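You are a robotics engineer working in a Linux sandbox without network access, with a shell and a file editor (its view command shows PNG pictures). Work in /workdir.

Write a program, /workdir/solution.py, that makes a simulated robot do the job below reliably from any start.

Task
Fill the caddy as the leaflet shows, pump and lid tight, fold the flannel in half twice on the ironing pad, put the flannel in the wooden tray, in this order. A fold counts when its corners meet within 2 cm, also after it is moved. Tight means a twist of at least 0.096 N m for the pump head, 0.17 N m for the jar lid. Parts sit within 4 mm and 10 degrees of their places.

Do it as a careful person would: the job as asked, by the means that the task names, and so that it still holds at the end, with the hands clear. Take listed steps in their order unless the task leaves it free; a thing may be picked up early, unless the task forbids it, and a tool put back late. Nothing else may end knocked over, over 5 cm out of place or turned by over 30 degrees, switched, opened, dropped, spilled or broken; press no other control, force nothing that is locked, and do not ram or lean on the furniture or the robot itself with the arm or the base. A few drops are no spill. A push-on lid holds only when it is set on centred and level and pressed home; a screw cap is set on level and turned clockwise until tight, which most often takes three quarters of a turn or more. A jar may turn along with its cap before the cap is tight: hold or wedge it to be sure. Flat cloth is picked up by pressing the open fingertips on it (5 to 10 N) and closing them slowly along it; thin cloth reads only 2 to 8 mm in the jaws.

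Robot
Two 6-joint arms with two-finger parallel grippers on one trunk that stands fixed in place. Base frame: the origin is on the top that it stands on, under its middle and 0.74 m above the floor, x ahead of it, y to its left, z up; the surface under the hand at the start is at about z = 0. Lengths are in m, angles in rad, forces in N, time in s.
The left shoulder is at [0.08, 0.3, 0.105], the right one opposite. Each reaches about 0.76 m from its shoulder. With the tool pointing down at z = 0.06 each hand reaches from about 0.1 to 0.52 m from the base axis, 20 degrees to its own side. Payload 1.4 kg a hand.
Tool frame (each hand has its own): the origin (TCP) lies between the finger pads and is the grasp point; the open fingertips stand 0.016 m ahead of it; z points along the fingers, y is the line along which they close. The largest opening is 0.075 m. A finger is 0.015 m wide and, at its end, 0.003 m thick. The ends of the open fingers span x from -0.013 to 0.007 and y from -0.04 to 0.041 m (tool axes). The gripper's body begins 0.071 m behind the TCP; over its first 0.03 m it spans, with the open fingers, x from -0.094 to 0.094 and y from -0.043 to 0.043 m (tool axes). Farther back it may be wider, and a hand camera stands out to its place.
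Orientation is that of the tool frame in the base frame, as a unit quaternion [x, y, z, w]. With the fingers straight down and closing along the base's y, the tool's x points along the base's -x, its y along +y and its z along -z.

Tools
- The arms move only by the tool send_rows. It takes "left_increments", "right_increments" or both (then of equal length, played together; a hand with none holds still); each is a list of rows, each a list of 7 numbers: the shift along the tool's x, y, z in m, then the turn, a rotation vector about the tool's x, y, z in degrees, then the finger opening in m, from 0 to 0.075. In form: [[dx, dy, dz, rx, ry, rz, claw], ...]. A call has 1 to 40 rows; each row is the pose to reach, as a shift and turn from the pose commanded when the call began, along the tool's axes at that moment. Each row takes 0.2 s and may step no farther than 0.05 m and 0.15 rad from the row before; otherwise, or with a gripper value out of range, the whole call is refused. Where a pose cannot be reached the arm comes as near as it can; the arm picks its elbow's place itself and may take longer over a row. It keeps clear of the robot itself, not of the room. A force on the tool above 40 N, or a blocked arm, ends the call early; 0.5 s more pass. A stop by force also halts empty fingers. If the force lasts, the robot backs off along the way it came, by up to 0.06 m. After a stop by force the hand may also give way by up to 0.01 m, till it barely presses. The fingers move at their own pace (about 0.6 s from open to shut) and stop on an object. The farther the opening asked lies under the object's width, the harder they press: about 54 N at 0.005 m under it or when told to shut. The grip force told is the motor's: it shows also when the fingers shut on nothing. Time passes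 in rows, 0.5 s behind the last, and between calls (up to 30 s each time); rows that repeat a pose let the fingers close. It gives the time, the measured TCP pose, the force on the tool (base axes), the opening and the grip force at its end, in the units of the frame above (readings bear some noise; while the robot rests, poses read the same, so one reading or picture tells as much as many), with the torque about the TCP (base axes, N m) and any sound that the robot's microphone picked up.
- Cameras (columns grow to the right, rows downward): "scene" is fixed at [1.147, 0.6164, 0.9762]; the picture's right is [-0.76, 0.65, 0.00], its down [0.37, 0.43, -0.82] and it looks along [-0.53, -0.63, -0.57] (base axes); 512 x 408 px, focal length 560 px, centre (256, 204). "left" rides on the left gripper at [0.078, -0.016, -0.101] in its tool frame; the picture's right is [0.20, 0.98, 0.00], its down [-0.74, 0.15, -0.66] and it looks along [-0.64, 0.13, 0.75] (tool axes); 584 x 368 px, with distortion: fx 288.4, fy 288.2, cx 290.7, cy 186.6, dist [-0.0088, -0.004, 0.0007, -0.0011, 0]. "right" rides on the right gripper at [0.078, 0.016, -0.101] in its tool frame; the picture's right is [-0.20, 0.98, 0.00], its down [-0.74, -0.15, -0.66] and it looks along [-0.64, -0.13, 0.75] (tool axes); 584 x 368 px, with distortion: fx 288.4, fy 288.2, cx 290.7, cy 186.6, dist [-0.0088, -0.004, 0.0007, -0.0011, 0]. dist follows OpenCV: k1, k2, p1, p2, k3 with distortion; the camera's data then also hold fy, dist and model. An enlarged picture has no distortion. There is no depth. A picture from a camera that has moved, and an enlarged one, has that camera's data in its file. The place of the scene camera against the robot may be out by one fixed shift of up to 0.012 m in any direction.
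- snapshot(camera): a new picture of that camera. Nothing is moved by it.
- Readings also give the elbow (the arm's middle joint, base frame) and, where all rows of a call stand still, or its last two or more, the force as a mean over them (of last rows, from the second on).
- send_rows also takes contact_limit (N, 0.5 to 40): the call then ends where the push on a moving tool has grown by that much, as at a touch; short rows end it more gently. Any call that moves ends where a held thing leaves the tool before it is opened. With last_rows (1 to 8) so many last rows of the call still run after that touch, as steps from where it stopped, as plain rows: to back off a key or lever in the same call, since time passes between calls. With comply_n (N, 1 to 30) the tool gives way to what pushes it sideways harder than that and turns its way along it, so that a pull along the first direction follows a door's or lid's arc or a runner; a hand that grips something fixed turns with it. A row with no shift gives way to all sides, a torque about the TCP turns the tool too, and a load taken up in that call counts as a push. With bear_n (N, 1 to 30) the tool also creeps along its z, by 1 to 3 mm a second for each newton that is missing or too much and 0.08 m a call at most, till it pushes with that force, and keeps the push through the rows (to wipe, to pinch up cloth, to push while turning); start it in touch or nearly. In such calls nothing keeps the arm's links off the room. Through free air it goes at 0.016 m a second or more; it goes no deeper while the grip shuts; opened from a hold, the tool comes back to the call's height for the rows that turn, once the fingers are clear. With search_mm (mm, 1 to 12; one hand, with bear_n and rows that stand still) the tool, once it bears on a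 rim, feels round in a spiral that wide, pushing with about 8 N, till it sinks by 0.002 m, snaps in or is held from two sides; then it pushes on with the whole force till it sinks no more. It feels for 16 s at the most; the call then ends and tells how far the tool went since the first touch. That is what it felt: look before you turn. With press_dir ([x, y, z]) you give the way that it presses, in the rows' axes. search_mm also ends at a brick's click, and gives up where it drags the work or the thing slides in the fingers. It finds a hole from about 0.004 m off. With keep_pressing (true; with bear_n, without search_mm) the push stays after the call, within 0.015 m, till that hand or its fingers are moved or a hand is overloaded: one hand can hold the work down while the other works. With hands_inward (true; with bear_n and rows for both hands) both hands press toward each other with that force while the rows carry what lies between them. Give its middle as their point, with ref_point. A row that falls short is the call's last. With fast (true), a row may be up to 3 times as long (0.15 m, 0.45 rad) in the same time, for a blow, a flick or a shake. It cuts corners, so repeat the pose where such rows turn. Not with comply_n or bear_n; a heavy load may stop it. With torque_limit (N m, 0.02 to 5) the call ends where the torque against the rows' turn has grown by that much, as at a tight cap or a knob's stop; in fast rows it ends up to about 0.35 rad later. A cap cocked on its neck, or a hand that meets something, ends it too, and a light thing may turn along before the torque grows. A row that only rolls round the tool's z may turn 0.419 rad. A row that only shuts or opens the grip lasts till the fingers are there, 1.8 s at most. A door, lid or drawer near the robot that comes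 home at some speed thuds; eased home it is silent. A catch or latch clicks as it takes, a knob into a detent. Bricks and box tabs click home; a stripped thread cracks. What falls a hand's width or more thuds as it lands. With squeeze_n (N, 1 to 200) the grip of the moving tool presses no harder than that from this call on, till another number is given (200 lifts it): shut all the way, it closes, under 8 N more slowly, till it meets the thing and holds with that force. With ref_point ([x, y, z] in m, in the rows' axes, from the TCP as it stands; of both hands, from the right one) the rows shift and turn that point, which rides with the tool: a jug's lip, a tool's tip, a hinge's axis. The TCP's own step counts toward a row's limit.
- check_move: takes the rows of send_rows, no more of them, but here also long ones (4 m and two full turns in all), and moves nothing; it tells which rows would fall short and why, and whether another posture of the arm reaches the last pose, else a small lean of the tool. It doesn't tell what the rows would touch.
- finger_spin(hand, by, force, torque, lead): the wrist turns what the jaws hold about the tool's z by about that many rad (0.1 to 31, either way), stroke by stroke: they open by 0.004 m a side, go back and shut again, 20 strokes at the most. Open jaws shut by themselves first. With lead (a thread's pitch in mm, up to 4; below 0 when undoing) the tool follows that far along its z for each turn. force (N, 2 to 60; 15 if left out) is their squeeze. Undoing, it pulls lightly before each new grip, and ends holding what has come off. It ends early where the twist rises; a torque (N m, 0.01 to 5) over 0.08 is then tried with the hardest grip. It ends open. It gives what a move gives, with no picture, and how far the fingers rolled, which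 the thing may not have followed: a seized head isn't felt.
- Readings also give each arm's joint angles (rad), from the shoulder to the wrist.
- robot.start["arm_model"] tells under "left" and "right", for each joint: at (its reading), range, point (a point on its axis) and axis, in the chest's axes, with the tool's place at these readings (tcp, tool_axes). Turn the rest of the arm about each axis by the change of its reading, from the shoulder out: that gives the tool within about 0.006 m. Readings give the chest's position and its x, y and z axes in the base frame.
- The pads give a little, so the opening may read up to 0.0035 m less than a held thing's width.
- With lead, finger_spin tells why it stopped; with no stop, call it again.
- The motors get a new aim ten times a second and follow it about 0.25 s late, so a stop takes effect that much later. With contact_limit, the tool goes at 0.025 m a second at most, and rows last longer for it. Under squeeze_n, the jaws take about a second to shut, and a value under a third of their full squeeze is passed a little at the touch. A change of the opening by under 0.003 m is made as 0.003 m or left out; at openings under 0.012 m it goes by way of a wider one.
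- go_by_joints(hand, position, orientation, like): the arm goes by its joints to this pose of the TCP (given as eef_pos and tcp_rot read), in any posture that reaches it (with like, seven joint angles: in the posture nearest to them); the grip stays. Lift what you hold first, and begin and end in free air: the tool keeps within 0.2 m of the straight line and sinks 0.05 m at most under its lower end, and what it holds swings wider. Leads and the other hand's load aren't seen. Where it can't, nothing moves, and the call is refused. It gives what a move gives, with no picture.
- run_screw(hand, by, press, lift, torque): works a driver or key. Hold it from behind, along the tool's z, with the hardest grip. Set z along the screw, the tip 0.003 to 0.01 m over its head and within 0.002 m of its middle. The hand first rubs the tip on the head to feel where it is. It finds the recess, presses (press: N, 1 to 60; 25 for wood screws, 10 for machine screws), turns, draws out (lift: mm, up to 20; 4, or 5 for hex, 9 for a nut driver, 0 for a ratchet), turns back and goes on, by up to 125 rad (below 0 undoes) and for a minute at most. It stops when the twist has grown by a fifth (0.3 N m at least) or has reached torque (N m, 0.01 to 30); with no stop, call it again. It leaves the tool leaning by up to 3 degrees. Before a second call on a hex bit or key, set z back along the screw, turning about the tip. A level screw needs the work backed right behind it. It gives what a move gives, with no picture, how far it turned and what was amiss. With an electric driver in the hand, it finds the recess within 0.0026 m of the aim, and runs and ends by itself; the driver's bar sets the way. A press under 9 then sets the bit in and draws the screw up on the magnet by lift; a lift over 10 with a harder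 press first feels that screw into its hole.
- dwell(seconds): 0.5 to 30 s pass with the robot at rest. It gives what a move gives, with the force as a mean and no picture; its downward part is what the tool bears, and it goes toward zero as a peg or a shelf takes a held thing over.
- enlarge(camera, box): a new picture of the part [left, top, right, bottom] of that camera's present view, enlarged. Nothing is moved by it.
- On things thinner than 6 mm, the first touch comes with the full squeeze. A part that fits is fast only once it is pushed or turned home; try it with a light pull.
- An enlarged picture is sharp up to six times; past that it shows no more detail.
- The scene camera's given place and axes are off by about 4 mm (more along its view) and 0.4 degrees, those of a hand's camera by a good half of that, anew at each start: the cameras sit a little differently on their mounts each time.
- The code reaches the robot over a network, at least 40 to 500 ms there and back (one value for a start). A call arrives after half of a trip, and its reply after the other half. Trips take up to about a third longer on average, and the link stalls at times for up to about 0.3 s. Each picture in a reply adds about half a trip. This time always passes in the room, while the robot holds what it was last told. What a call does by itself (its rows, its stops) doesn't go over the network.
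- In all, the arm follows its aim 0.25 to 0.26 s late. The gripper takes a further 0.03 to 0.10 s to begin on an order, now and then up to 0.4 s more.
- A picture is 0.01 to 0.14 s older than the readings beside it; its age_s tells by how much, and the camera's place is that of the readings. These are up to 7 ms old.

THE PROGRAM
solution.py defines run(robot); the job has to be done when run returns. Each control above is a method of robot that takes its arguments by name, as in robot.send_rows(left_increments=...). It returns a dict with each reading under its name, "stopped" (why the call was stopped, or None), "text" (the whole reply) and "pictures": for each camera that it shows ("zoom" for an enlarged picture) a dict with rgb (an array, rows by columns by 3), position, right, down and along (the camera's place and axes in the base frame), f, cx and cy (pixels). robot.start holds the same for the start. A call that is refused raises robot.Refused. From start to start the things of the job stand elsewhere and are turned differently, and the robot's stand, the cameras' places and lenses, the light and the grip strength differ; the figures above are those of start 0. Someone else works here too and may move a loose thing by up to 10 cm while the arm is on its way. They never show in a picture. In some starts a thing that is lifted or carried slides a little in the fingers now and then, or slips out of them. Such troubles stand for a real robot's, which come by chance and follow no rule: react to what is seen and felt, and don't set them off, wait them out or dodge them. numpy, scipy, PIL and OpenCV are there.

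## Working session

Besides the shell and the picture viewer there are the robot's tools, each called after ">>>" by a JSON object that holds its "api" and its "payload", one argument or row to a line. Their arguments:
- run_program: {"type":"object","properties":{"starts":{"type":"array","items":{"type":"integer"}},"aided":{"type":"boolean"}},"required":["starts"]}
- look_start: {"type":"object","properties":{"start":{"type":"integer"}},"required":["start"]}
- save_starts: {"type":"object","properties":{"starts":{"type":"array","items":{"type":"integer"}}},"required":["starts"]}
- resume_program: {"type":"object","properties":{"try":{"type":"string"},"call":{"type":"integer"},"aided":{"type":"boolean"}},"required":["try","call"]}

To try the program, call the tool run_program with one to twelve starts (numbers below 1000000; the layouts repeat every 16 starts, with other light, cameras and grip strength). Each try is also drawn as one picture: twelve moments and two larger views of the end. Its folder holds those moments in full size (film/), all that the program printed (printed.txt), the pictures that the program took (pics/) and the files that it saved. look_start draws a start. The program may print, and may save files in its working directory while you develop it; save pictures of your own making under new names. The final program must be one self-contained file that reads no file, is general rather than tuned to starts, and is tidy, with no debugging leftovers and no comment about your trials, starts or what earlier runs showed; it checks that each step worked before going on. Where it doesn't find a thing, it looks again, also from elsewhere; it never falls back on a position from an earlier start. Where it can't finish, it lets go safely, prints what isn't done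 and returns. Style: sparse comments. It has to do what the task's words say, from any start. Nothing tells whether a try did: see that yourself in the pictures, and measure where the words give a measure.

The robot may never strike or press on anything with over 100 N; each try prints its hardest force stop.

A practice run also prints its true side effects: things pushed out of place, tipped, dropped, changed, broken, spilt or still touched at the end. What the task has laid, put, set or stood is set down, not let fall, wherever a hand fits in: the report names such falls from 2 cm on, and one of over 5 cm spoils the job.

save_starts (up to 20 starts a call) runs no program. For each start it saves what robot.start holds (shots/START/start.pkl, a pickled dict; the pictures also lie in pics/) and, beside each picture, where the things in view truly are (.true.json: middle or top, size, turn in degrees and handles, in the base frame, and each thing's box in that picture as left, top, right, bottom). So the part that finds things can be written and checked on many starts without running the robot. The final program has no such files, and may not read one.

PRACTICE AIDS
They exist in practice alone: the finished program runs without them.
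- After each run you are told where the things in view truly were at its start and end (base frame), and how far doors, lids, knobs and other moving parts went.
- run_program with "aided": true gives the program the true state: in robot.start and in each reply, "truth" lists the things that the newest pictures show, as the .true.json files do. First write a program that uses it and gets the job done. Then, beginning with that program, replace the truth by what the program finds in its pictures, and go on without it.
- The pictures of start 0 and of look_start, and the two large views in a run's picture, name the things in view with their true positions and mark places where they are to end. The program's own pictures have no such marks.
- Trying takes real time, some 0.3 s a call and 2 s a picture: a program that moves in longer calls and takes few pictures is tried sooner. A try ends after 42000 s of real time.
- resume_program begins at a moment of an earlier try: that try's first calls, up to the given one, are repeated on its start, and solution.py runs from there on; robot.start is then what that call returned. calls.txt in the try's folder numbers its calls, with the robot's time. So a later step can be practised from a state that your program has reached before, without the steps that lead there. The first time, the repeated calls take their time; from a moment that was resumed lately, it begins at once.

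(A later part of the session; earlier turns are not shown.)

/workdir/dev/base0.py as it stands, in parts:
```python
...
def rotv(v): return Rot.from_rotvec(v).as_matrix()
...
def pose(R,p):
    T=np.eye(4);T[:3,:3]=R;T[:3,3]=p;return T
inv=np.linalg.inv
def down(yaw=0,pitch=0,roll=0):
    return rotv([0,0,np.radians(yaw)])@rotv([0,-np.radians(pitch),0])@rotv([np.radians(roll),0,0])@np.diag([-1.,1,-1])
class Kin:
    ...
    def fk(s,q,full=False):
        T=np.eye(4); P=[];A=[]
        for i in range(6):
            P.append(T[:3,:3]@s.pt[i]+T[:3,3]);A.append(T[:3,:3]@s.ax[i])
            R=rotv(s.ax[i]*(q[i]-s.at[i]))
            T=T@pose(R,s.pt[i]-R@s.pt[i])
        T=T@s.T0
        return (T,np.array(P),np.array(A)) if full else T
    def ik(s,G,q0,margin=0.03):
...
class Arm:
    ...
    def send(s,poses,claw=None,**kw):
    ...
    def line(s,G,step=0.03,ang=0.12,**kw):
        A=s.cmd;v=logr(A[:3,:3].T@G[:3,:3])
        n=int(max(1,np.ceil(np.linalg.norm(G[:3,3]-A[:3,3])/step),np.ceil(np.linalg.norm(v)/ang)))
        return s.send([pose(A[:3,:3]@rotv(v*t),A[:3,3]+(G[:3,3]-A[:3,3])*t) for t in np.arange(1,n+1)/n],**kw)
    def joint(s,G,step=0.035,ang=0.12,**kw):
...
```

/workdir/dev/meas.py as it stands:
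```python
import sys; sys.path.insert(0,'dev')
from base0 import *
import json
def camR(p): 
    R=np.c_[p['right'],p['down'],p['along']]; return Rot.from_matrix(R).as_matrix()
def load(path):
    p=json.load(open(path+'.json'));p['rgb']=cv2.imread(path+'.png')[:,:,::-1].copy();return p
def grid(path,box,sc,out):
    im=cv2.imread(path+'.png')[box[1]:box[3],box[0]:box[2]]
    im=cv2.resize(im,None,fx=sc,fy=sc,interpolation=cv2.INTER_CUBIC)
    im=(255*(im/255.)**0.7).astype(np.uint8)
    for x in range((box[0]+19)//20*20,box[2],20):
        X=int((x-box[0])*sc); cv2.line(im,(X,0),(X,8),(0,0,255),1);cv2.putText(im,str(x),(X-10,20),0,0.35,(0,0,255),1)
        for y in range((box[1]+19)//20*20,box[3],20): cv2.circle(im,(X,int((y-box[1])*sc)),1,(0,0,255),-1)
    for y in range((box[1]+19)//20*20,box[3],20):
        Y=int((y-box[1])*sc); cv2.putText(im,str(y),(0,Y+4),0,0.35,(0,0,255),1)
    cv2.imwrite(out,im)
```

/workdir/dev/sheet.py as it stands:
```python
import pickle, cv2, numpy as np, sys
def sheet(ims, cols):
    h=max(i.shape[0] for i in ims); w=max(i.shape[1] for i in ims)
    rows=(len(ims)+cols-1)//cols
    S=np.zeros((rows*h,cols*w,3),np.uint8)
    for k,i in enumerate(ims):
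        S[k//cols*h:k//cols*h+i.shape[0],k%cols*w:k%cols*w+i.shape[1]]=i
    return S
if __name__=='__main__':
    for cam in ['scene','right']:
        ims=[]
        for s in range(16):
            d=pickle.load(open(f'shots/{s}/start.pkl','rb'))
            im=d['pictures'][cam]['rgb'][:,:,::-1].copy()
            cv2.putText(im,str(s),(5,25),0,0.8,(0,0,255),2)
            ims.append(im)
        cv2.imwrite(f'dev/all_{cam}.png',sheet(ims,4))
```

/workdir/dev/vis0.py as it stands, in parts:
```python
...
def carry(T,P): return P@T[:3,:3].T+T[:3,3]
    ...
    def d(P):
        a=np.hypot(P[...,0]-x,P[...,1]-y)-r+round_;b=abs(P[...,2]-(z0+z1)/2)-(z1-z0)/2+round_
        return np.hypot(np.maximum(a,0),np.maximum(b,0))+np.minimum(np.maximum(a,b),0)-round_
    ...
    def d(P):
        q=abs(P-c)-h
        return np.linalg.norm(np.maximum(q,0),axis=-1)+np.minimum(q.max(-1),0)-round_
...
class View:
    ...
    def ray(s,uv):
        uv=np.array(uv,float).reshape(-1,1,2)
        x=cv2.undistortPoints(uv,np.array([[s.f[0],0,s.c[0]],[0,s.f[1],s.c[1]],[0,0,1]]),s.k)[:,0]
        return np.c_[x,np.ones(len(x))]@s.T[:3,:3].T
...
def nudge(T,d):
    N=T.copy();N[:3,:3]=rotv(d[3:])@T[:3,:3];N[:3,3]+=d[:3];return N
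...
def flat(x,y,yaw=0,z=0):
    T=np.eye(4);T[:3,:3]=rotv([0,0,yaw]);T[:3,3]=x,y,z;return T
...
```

```bash
cd /workdir; cat > dev/e4.py <<'E'
def run(robot):
    a=Arm(robot,'right')
    def tilt(yaw,pit,p):
        az=np.arctan2(p[1]+0.3,p[0]-0.06)
        return pose(rotv(np.radians(pit)*np.array([np.sin(az),-np.cos(az),0]))@down(yaw),p)
    p=a.T[:3,3].copy();p[2]=0.14;p[0]+=0.03
    a.line(pose(down(0,0),p))
    G=tilt(-60,20,[0.23,-0.68,0.15]);a.joint(G);G[2,3]=0.06;a.line(G)
    rng=np.random.default_rng(1)
    q0=a.kin.ik(G,a.q);D=[]
    def go(q,n=1,hold=0):
        qa=a.kin.ik(a.cmd,a.q,-1)
        a.send([a.kin.fk(qa+(q-qa)*t) for t in np.arange(1,n+1)/n]+[a.kin.fk(q)]*hold)
        D.append(dict(qc=q.copy(),q=a.kin.ik(a.T,a.q,-1),qr=a.q,n=n,hold=hold,F=a.F,M=a.M,T=a.T,t=a.r['time']))
    q=q0.copy()
    for i in range(150):
        s=rng.choice([0.001,0.003,0.008]);q=q+rng.normal(size=6)*s-0.05*(q-q0)
        go(q,int(rng.choice([1,3])),int(rng.choice([0,0,3])))
    for i in range(10): go(q)
    pickle.dump(D,open('data.pkl','wb'))
E
cat dev/base0.py dev/e4.py > solution.py
```

```text
(no output)
```

>>> {"api": "run_program", "payload": {
  "starts": [2],
  "aided": true
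}}

```text
start 2: the program ran to its end; ended at 239 s after 163 calls; force stops 0; side effects: none; picture: runs/006_start2/film.png
truly, at the start (base frame, m): dispenser bottle middle [0.325, -0.729, 0.049], turned 102.0 degrees; hand cream jar middle [0.349, -0.558, 0.021], turned 85.0 degrees; tealight holder middle [0.42, -0.645, 0.017], turned 90.0 degrees; red tealight middle [0.42, -0.585, 0.008], turned 90.0 degrees; amber glass shade middle [0.433, -0.519, 0.028], turned 72.0 degrees; soap dish middle [0.504, -0.678, 0.008], turned 171.0 degrees; slatted soap rest middle [0.344, -0.487, 0.008], turned 85.0 degrees; honey soap middle [0.51, -0.549, 0.011], turned -178.0 degrees; pump head middle [0.345, -0.637, 0.051], turned 105.0 degrees; jar lid middle [0.416, -0.758, 0.007], turned 69.0 degrees; flannel middle [0.319, -0.263, 0.025], its own corners [[0.473, -0.4, 0.026], [0.458, -0.119, 0.027], [0.174, -0.13, 0.025], [0.19, -0.411, 0.025]], 100% lying open; ironing pad top [0.321, -0.264, 0.022], turned 91.0 degrees; wooden tray top [0.23, 0.053, 0.005], turned 79.0 degrees; bamboo caddy middle [0.23, -0.615, 0.009], turned 90.0 degrees; pump block middle [0.339, -0.638, 0.027], turned 105.0 degrees; caddy leaflet middle [-0.012, -0.643, 0.133], turned 91.0 degrees
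truly, at the end (base frame, m): dispenser bottle middle [0.325, -0.729, 0.049], turned 102.0 degrees; hand cream jar middle [0.349, -0.558, 0.021], turned 85.0 degrees; tealight holder middle [0.42, -0.645, 0.017], turned 90.0 degrees; red tealight middle [0.42, -0.585, 0.008], turned 90.0 degrees; amber glass shade middle [0.433, -0.519, 0.028], turned 72.0 degrees; soap dish middle [0.504, -0.678, 0.008], turned 171.0 degrees; slatted soap rest middle [0.344, -0.487, 0.008], turned 85.0 degrees; honey soap middle [0.51, -0.549, 0.011], turned -178.0 degrees; pump head middle [0.345, -0.637, 0.051], turned 105.0 degrees; jar lid middle [0.416, -0.758, 0.007], turned 69.0 degrees; flannel middle [0.319, -0.263, 0.025], its own corners [[0.473, -0.4, 0.026], [0.458, -0.119, 0.027], [0.174, -0.13, 0.025], [0.19, -0.411, 0.025]], 100% lying open; ironing pad top [0.321, -0.264, 0.022], turned 91.0 degrees; wooden tray top [0.23, 0.053, 0.005], turned 79.0 degrees; bamboo caddy middle [0.23, -0.615, 0.009], turned 90.0 degrees; pump block middle [0.339, -0.638, 0.027], turned 105.0 degrees; caddy leaflet middle [-0.012, -0.643, 0.133], turned 91.0 degrees
```

```bash
cd /workdir; cat > dev/plot.py <<'E'
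import numpy as np,cv2
def panel(series,W=640,H=400,title=''):
    im=np.full((H,W,3),255,np.uint8)
    xs=np.concatenate([s[0] for s in series]);ys=np.concatenate([s[1] for s in series])
    x0,x1,y0,y1=xs.min(),xs.max()+1e-9,ys.min(),ys.max()+1e-9
    f=lambda x,y:(int(40+(x-x0)/(x1-x0)*(W-50)),int(H-25-(y-y0)/(y1-y0)*(H-45)))
    for x in np.linspace(x0,x1,7): cv2.putText(im,'%.3g'%x,(f(x,y0)[0]-12,H-6),0,0.38,(0,0,0))
    for y in np.linspace(y0,y1,7): cv2.putText(im,'%.3g'%y,(0,f(x0,y)[1]+4),0,0.38,(0,0,0))
    if y0<0<y1: cv2.line(im,f(x0,0),f(x1,0),(190,190,190))
    if x0<0<x1: cv2.line(im,f(0,y0),f(0,y1),(190,190,190))
    for s,c in zip(series,[(200,0,0),(0,0,220),(0,150,0),(0,0,0),(200,0,200),(0,160,200)]):
        for x,y in zip(s[0],s[1]): cv2.circle(im,f(x,y),2,c,-1)
        if len(s)>2: cv2.polylines(im,[np.array([f(x,y) for x,y in zip(s[0],s[1])])],False,c)
    cv2.putText(im,title,(W//2,14),0,0.5,(0,0,0));return im
E
python3 -c "
import sys; sys.path.insert(0,'dev')
from meas import *
from plot import *
from sheet import sheet
D=pickle.load(open('runs/006_start2/data.pkl','rb'))
qc=np.array([d['qc'] for d in D])*1e3;q=np.array([d['q'] for d in D])*1e3;h=np.array([d['hold'] for d in D])[1:]>0
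x=qc[1:]-q[:-1];y=q[1:]-qc[1:]
cv2.imwrite('dev/v.png',sheet([panel([(x[~h,j],y[~h,j]),(x[h,j],y[h,j])],title='j%d'%(j+1)) for j in range(6)],3))
print((q-qc)[-11:].round(1))
"
```

```text
[[-0.6  1.3 -6.1  2.6 -8.3 -3.7]
 [-0.3  1.1 -5.5  2.1 -8.2 -3.4]
 [-0.5  1.  -5.3  2.1 -8.3 -3.6]
 [-0.5  1.  -5.3  2.1 -8.3 -3.6]
 [-0.5  1.  -5.3  2.1 -8.3 -3.6]
 [-0.5  1.  -5.   1.7 -8.3 -3.6]
 [-0.7  0.9 -4.8  1.6 -8.4 -3.8]
 [-0.6  0.5 -4.3  1.5 -8.3 -3.7]
 [-0.6  0.5 -4.3  1.5 -8.3 -3.7]
 [-0.6  0.5 -4.3  1.5 -8.3 -3.7]
 [-0.6  0.6 -3.9  1.1 -8.3 -3.7]]
```

View /workdir/dev/v.png

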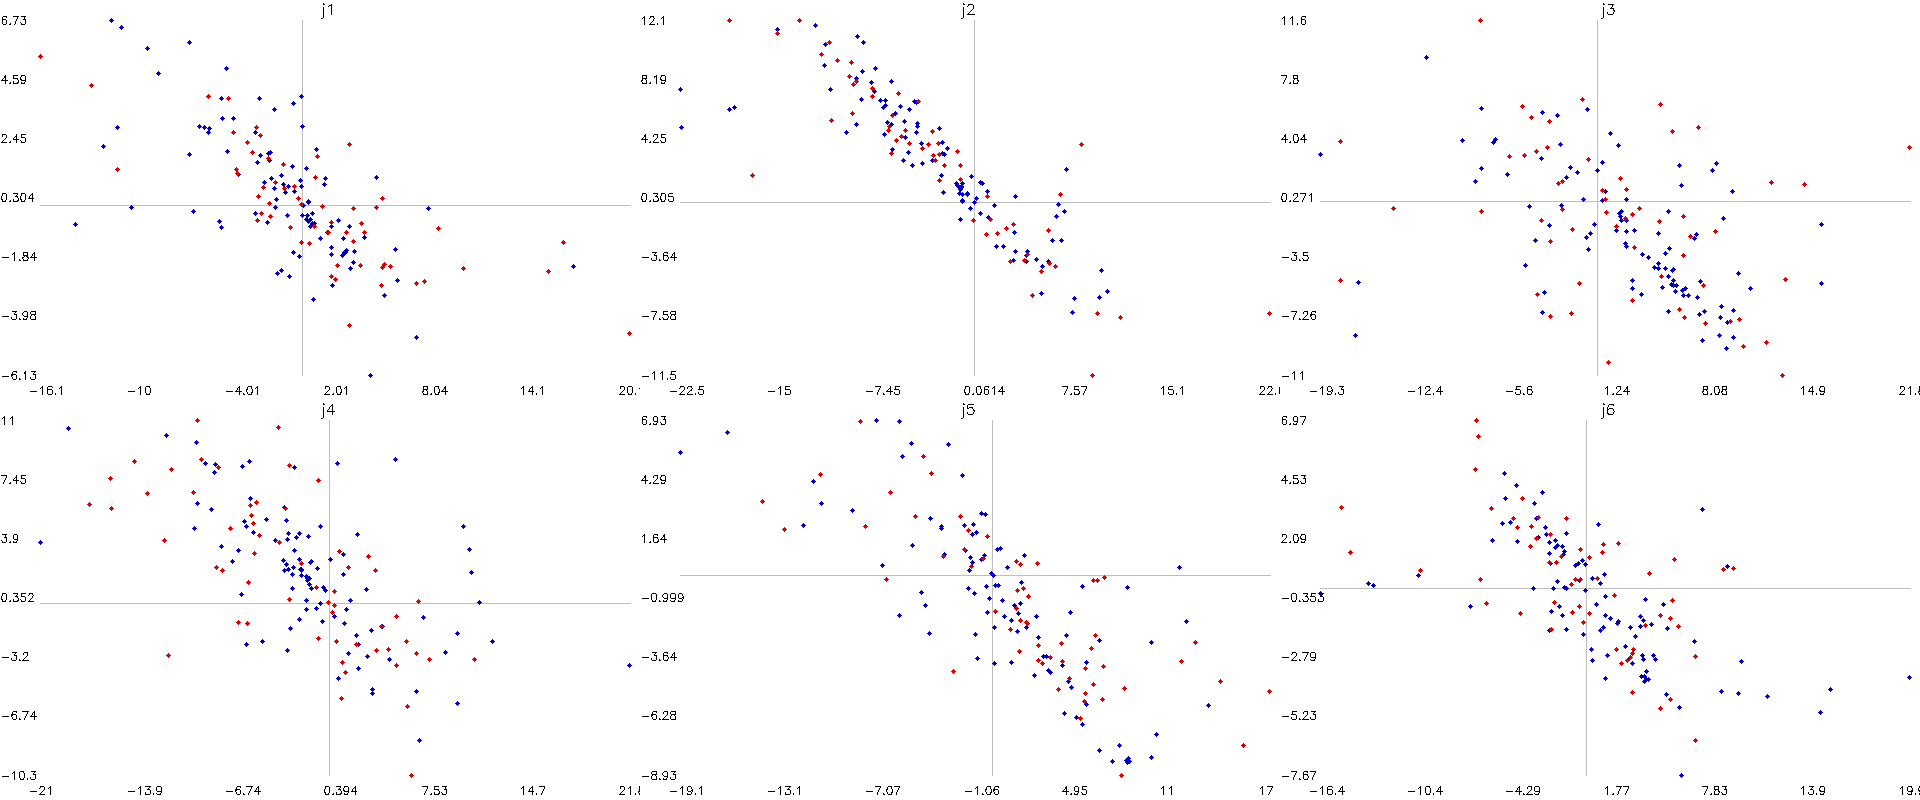

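```bash
cd /workdir; head -12 runs/006_start2/calls.txt; python3 -c "
import sys; sys.path.insert(0,'dev')
from meas import *
from plot import *
from sheet import sheet
D=pickle.load(open('runs/006_start2/data.pkl','rb'))
k=Kin(pickle.load(open(f'shots/2/start.pkl','rb'))['arm_model']['right'],np.array([0,0,.105]))
az=np.arctan2(-.38,.17);R=rotv([0,0,az])
pc=np.array([k.fk(d['qc'])[:3,3] for d in D])@R*1e3;p=np.array([d['T'][:3,3] for d in D])@R*1e3;h=np.array([d['hold'] for d in D])[1:]>0
x=pc[1:]-p[:-1];y=p[1:]-pc[1:]
t=np.arange(len(D))
cv2.imwrite('dev/v.png',sheet([panel([(x[~h,j],y[~h,j]),(x[h,j],y[h,j])],title='rtz'[j]) for j in range(3)]+[panel([(t[:50],pc[:50,j]-pc[0,j],1),(t[:50],p[:50,j]-pc[0,j],1)]) for j in range(3)],3))
print(y.std(0),y[h].std(0))
dt=np.diff([d['t'] for d in D]);n=np.array([d['n']+d['hold'] for d in D])[1:]
for i in np.unique(n): print(i,dt[n==i].mean(),dt[n==i].min(),dt[n==i].max())
"
```

```text
1 1.1 s send_rows
2 4.0 s send_rows
3 5.4 s send_rows
4 6.8 s send_rows
5 7.9 s send_rows
6 8.9 s send_rows
7 10.7 s send_rows
8 12.9 s send_rows
9 14.5 s send_rows
10 16.6 s send_rows
11 17.7 s send_rows
12 19.3 s send_rows
[0.8192 0.8493 1.7551] [0.807  0.7991 1.7867]
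1 1.0612903225806456 1.0 1.3000000000000114
3 1.4538461538461553 1.3999999999999986 1.6999999999999886
4 1.6777777777777763 1.5999999999999943 1.799999999999999
6 2.0741935483870955 2.0 2.200000000000017
```

View /workdir/dev/v.png

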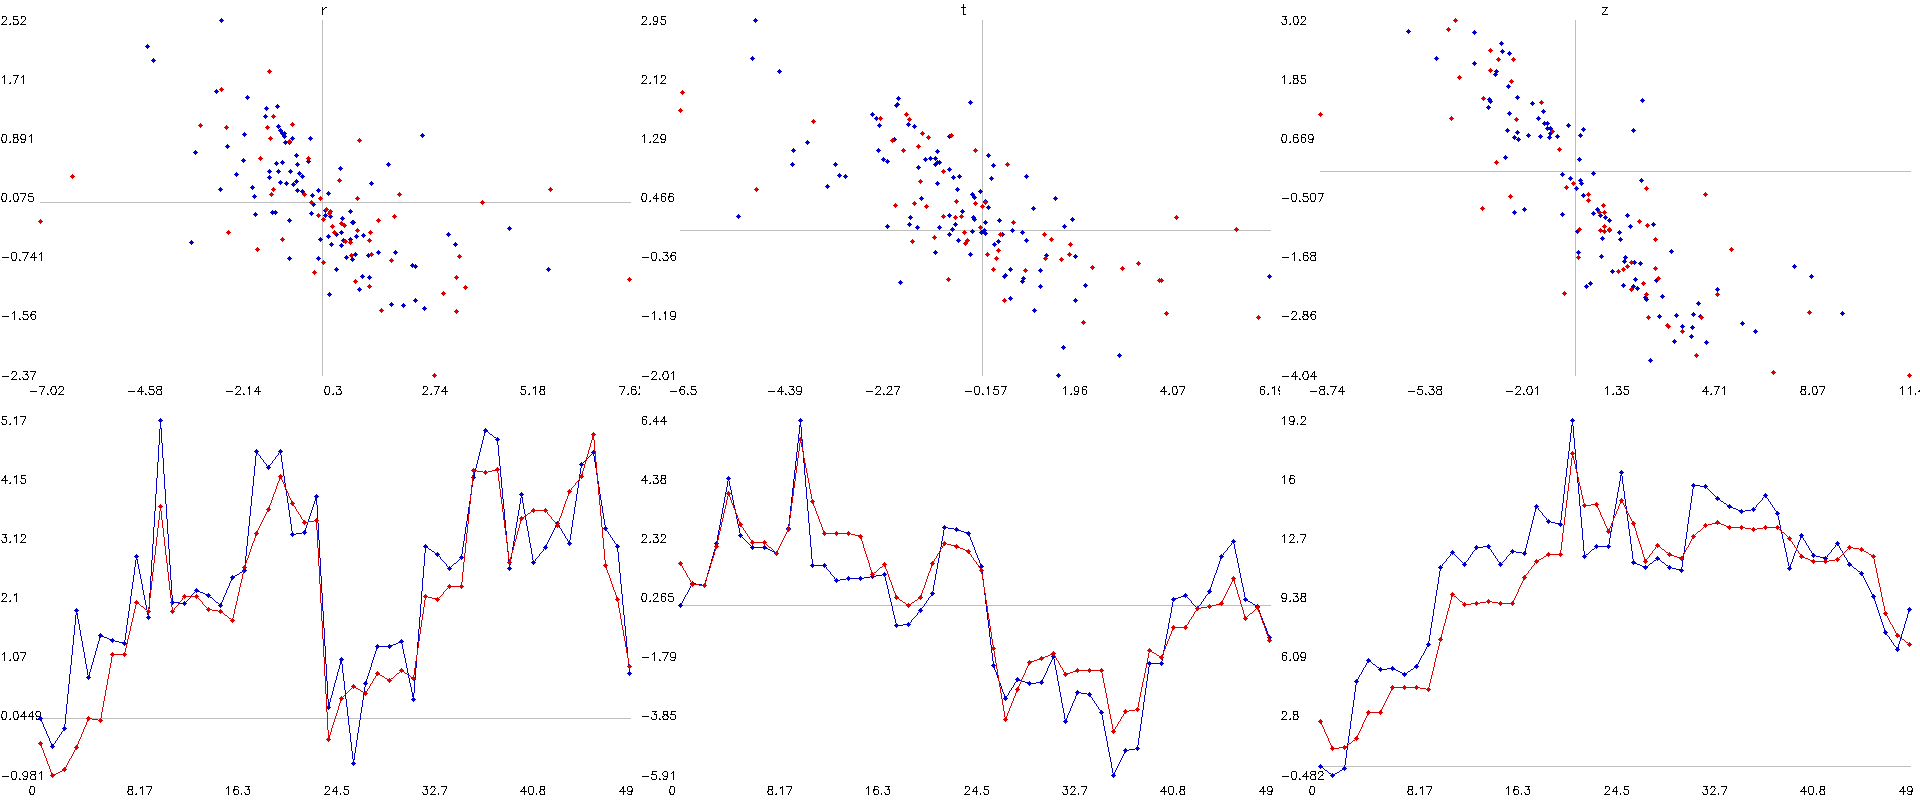

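```bash
cd /workdir; cat > dev/m7.py <<'E'
import sys; sys.path.insert(0,'dev')
from meas import *
from vis0 import *
x=np.load('dev/cam3.npy')
def V(f):
    v=View(load(f));v.T=nudge(v.T,np.r_[x[3:],x[:3]]);return v
def onplane(v,T,uv,ax,val):
    o=carry(inv(T),v.T[:3,3]);d=v.ray(uv)@T[:3,:3];return (o+d*((val-o[ax])/d[:,ax:ax+1]))*1000
v=V('runs/003_start3/pics/005_zoom');L=flat(-0.015,-0.64,np.radians(-9))
P=lambda p:np.array(p)/1.3-0.5
print(onplane(v,L,P([(27,100),(148,478),(101,372)]),1,-0.21),onplane(v,L,P([(533,13),(627,331)]),1,0.21))
print(onplane(v,L,P([(148,478),(627,331),(101,372)]),2,0.001))
grid('runs/004_start3/pics/037_zoom',(350,130,512,380),4,'dev/a.png')
grid('runs/003_start3/pics/011_zoom',(330,30,512,170),5,'dev/b.png')
a,b=cv2.imread('dev/a.png'),cv2.imread('dev/b.png')
im=pickle.load(open('shots/8/start.pkl','rb'))['pictures']['scene']['rgb'][170:350,200:450,::-1]
from sheet import sheet
cv2.imwrite('dev/v.png',np.hstack([a,sheet([b,cv2.resize(im,None,fx=3.6,fy=3.6,interpolation=cv2.INTER_CUBIC)],1)[:1000] if 0 else cv2.copyMakeBorder(b,0,300,0,0,0)]))
E
python3 dev/m7.py
```

```text
[[ -85.4424 -210.      255.1025]
 [  88.2704 -210.       -1.0313]
 [-128.0962 -210.      -16.0667]] [[-59.1887 210.     264.6464]
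 [ 97.0573 210.       4.7441]]
[[  91.4291 -210.2049    1.    ]
 [  91.2339  213.0028    1.    ]
 [ -96.2509 -211.68      1.    ]]
```

View /workdir/dev/v.png

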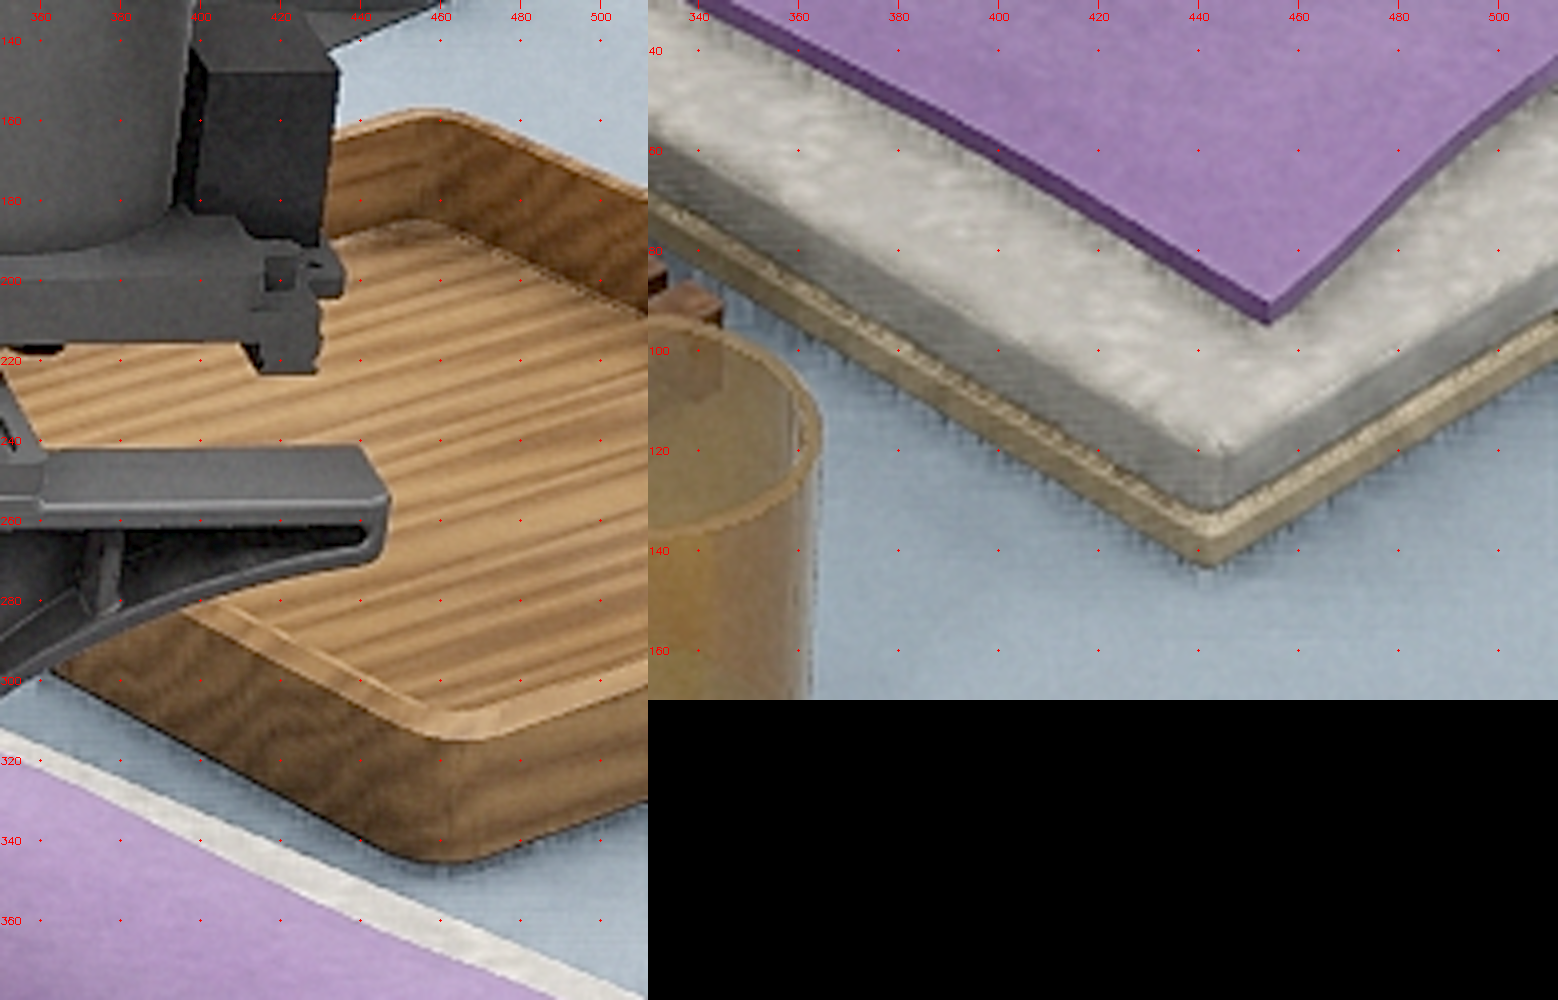

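```bash
cd /workdir; ls -la . dev runs; cat dev/base0.py
```

```text
.:
total 36
drwxr-xr-x  7 agent agent 4096 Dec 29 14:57 .
drwxr-xr-x 22 root  root  4096 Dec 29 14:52 ..
drwxr-xr-x  2 agent agent 4096 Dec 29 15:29 dev
drwxr-xr-x  2 agent agent 4096 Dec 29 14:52 pics
drwxr-xr-x 10 agent agent 4096 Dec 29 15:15 runs
drwxr-xr-x 18 agent agent 4096 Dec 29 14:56 shots
-rw-r--r--  1 agent agent 4644 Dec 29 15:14 solution.py
drwxr-xr-x  3 agent agent 4096 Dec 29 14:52 start0

dev:
total 91004
drwxr-xr-x 2 agent agent     4096 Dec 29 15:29 .
drwxr-xr-x 7 agent agent     4096 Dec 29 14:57 ..
-rw-r--r-- 1 agent agent   647549 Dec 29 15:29 a.png
-rw-r--r-- 1 agent agent  5062245 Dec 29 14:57 all_right.png
-rw-r--r-- 1 agent agent  5496710 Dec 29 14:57 all_scene.png
-rw-r--r-- 1 agent agent   571416 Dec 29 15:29 b.png
-rw-r--r-- 1 agent agent     3727 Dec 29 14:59 base0.py
-rw-r--r-- 1 agent agent  1451682 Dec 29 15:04 c.png
-rw-r--r-- 1 agent agent      176 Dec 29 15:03 cam3.npy
-rw-r--r-- 1 agent agent      561 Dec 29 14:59 e1.py
-rw-r--r-- 1 agent agent     1906 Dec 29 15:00 e2.py
-rw-r--r-- 1 agent agent     1539 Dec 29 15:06 e3.py
-rw-r--r-- 1 agent agent      917 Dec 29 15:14 e4.py
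-rw-r--r-- 1 agent agent 18104457 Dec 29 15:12 fit_0.pkl
-rw-r--r-- 1 agent agent 14225401 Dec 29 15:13 fit_2.pkl
-rw-r--r-- 1 agent agent  8406140 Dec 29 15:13 fit_3.pkl
-rw-r--r-- 1 agent agent 18104457 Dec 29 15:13 fit_8.pkl
-rw-r--r-- 1 agent agent 18104457 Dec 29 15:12 fit_9.pkl
-rw-r--r-- 1 agent agent     1252 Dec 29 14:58 kin.py
-rw-r--r-- 1 agent agent     1941 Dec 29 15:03 m1.py
-rw-r--r-- 1 agent agent      476 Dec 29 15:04 m2.py
-rw-r--r-- 1 agent agent     1935 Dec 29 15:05 m3.py
-rw-r--r-- 1 agent agent     1101 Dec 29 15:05 m4.py
-rw-r--r-- 1 agent agent     1073 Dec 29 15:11 m5.py
-rw-r--r-- 1 agent agent     1787 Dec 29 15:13 m6.py
-rw-r--r-- 1 agent agent     1051 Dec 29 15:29 m7.py
-rw-r--r-- 1 agent agent      909 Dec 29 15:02 meas.py
-rw-r--r-- 1 agent agent      140 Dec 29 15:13 o1.txt
-rw-r--r-- 1 agent agent        0 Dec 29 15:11 o2.txt
-rw-r--r-- 1 agent agent      946 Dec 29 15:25 plot.py
-rw-r--r-- 1 agent agent      395 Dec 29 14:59 sh.py
-rw-r--r-- 1 agent agent      682 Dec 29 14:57 sheet.py
-rw-r--r-- 1 agent agent  1240316 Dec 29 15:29 v.png
-rw-r--r-- 1 agent agent  1645456 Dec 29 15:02 v1.png
-rw-r--r-- 1 agent agent    14040 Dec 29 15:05 vis0.py

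runs:
total 40
drwxr-xr-x 10 agent agent 4096 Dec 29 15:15 .
drwxr-xr-x  7 agent agent 4096 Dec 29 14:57 ..
drwxr-xr-x  4 agent agent 4096 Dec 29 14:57 002_start3
drwxr-xr-x  4 agent agent 4096 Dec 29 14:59 003_start3
drwxr-xr-x  4 agent agent 4096 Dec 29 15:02 004_start3
drwxr-xr-x  4 agent agent 4096 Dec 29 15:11 005_start0
drwxr-xr-x  4 agent agent 4096 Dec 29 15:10 005_start2
drwxr-xr-x  4 agent agent 4096 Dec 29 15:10 005_start8
drwxr-xr-x  4 agent agent 4096 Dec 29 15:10 005_start9
drwxr-xr-x  4 agent agent 4096 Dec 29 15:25 006_start2
import numpy as np, cv2, pickle
from scipy.spatial.transform import Rotation as Rot
np.set_printoptions(precision=4,suppress=True,linewidth=200)
IDX=[0,1,3,4,5,6]
def rotv(v): return Rot.from_rotvec(v).as_matrix()
def logr(R): return Rot.from_matrix(R).as_rotvec()
def pose(R,p):
    T=np.eye(4);T[:3,:3]=R;T[:3,3]=p;return T
inv=np.linalg.inv
def down(yaw=0,pitch=0,roll=0):
    return rotv([0,0,np.radians(yaw)])@rotv([0,-np.radians(pitch),0])@rotv([np.radians(roll),0,0])@np.diag([-1.,1,-1])
class Kin:
    def __init__(s,m,chest):
        s.at=np.array(m['at'])[IDX]; s.rng=np.array(m['range'])[IDX]
        s.pt=np.array(m['point'])[IDX]+chest; s.ax=np.array(m['axis'])[IDX]
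        s.ax/=np.linalg.norm(s.ax,axis=1)[:,None]
        s.T0=pose(Rot.from_matrix(np.array(m['tool_axes']).T).as_matrix(),np.array(m['tcp'])+chest)
    def fk(s,q,full=False):
        T=np.eye(4); P=[];A=[]
        for i in range(6):
            P.append(T[:3,:3]@s.pt[i]+T[:3,3]);A.append(T[:3,:3]@s.ax[i])
            R=rotv(s.ax[i]*(q[i]-s.at[i]))
            T=T@pose(R,s.pt[i]-R@s.pt[i])
        T=T@s.T0
        return (T,np.array(P),np.array(A)) if full else T
    def ik(s,G,q0,margin=0.03):
        q=np.array(q0,float)
        for _ in range(100):
            T,P,A=s.fk(q,True)
            e=np.r_[G[:3,3]-T[:3,3],0.2*logr(G[:3,:3]@T[:3,:3].T)]
            if np.linalg.norm(e)<2e-5: return q
            J=np.r_[np.cross(A,T[:3,3]-P).T,0.2*A.T]
            dq=np.linalg.solve(J.T@J+1e-5*np.eye(6),J.T@e)
            q=np.clip(q+dq*min(1,0.3/max(1e-9,abs(dq).max())),s.rng[:,0]+margin,s.rng[:,1]-margin)
        return None
class Arm:
    def __init__(s,robot,hand):
        s.robot=robot;s.hand=hand;s.kin=Kin(robot.start['arm_model'][hand],np.array(robot.start['chest position']))
        s.log=[]
        s.read(robot.start);s.cmd=s.T.copy();s.claw=0.075
    def read(s,r):
        h=s.hand;s.r=r
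        s.T=pose(Rot.from_quat(r[h+'_tcp_rot']).as_matrix(),r[h+'_eef_pos']);s.q=np.array(r[h+'_joint angles'])[IDX]
        s.F=np.array(r[h+'_wrist_force']);s.M=np.array(r[h+'_torque']);s.w=r[h+'_gripper_width']
    def send(s,poses,claw=None,**kw):
        if claw is not None: s.claw=claw
        for i in range(0,len(poses),40):
            rows=[]
            for G in poses[i:i+40]:
                D=inv(s.cmd)@G
                rows.append([float(x) for x in np.r_[D[:3,3],np.degrees(logr(D[:3,:3])),s.claw]])
            r=s.robot.send_rows(**{s.hand+'_increments':rows},**kw)
            s.cmd=poses[i:i+40][-1].copy();s.read(r)
            s.log.append(dict(cmd=s.cmd.copy(),r={k:v for k,v in r.items() if k!='pictures'}))
            if r['stopped'] or 'reach' in r['text']: print('!!',r['stopped'],[l for l in r['text'].split('\n') if 'reach' in l])
        return r
    def line(s,G,step=0.03,ang=0.12,**kw):
        A=s.cmd;v=logr(A[:3,:3].T@G[:3,:3])
        n=int(max(1,np.ceil(np.linalg.norm(G[:3,3]-A[:3,3])/step),np.ceil(np.linalg.norm(v)/ang)))
        return s.send([pose(A[:3,:3]@rotv(v*t),A[:3,3]+(G[:3,3]-A[:3,3])*t) for t in np.arange(1,n+1)/n],**kw)
    def joint(s,G,step=0.035,ang=0.12,**kw):
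        q0=s.kin.ik(s.cmd,s.q,0.0); q1=s.kin.ik(G,s.q)
        if q1 is None: q1=s.kin.ik(G,[s.q[0],0.5,1.5,1.1,1.57,0])
        if q1 is None: print('no ik',G[:3,3]);return None
        for n in range(1,200):
            Ts=[s.kin.fk(q0+(q1-q0)*t) for t in np.arange(n+1)/n]
            D=[inv(a)@b for a,b in zip(Ts,Ts[1:])]
            if max(max(np.linalg.norm(d[:3,3])/step,np.linalg.norm(logr(d[:3,:3]))/ang) for d in D)<1: break
        return s.send(Ts[1:],**kw)
    def err(s):
        return 'dp %s dr %s'%(((s.T[:3,3]-s.cmd[:3,3])*1000).round(1),np.degrees(logr(s.T[:3,:3]@s.cmd[:3,:3].T)).round(2))
```

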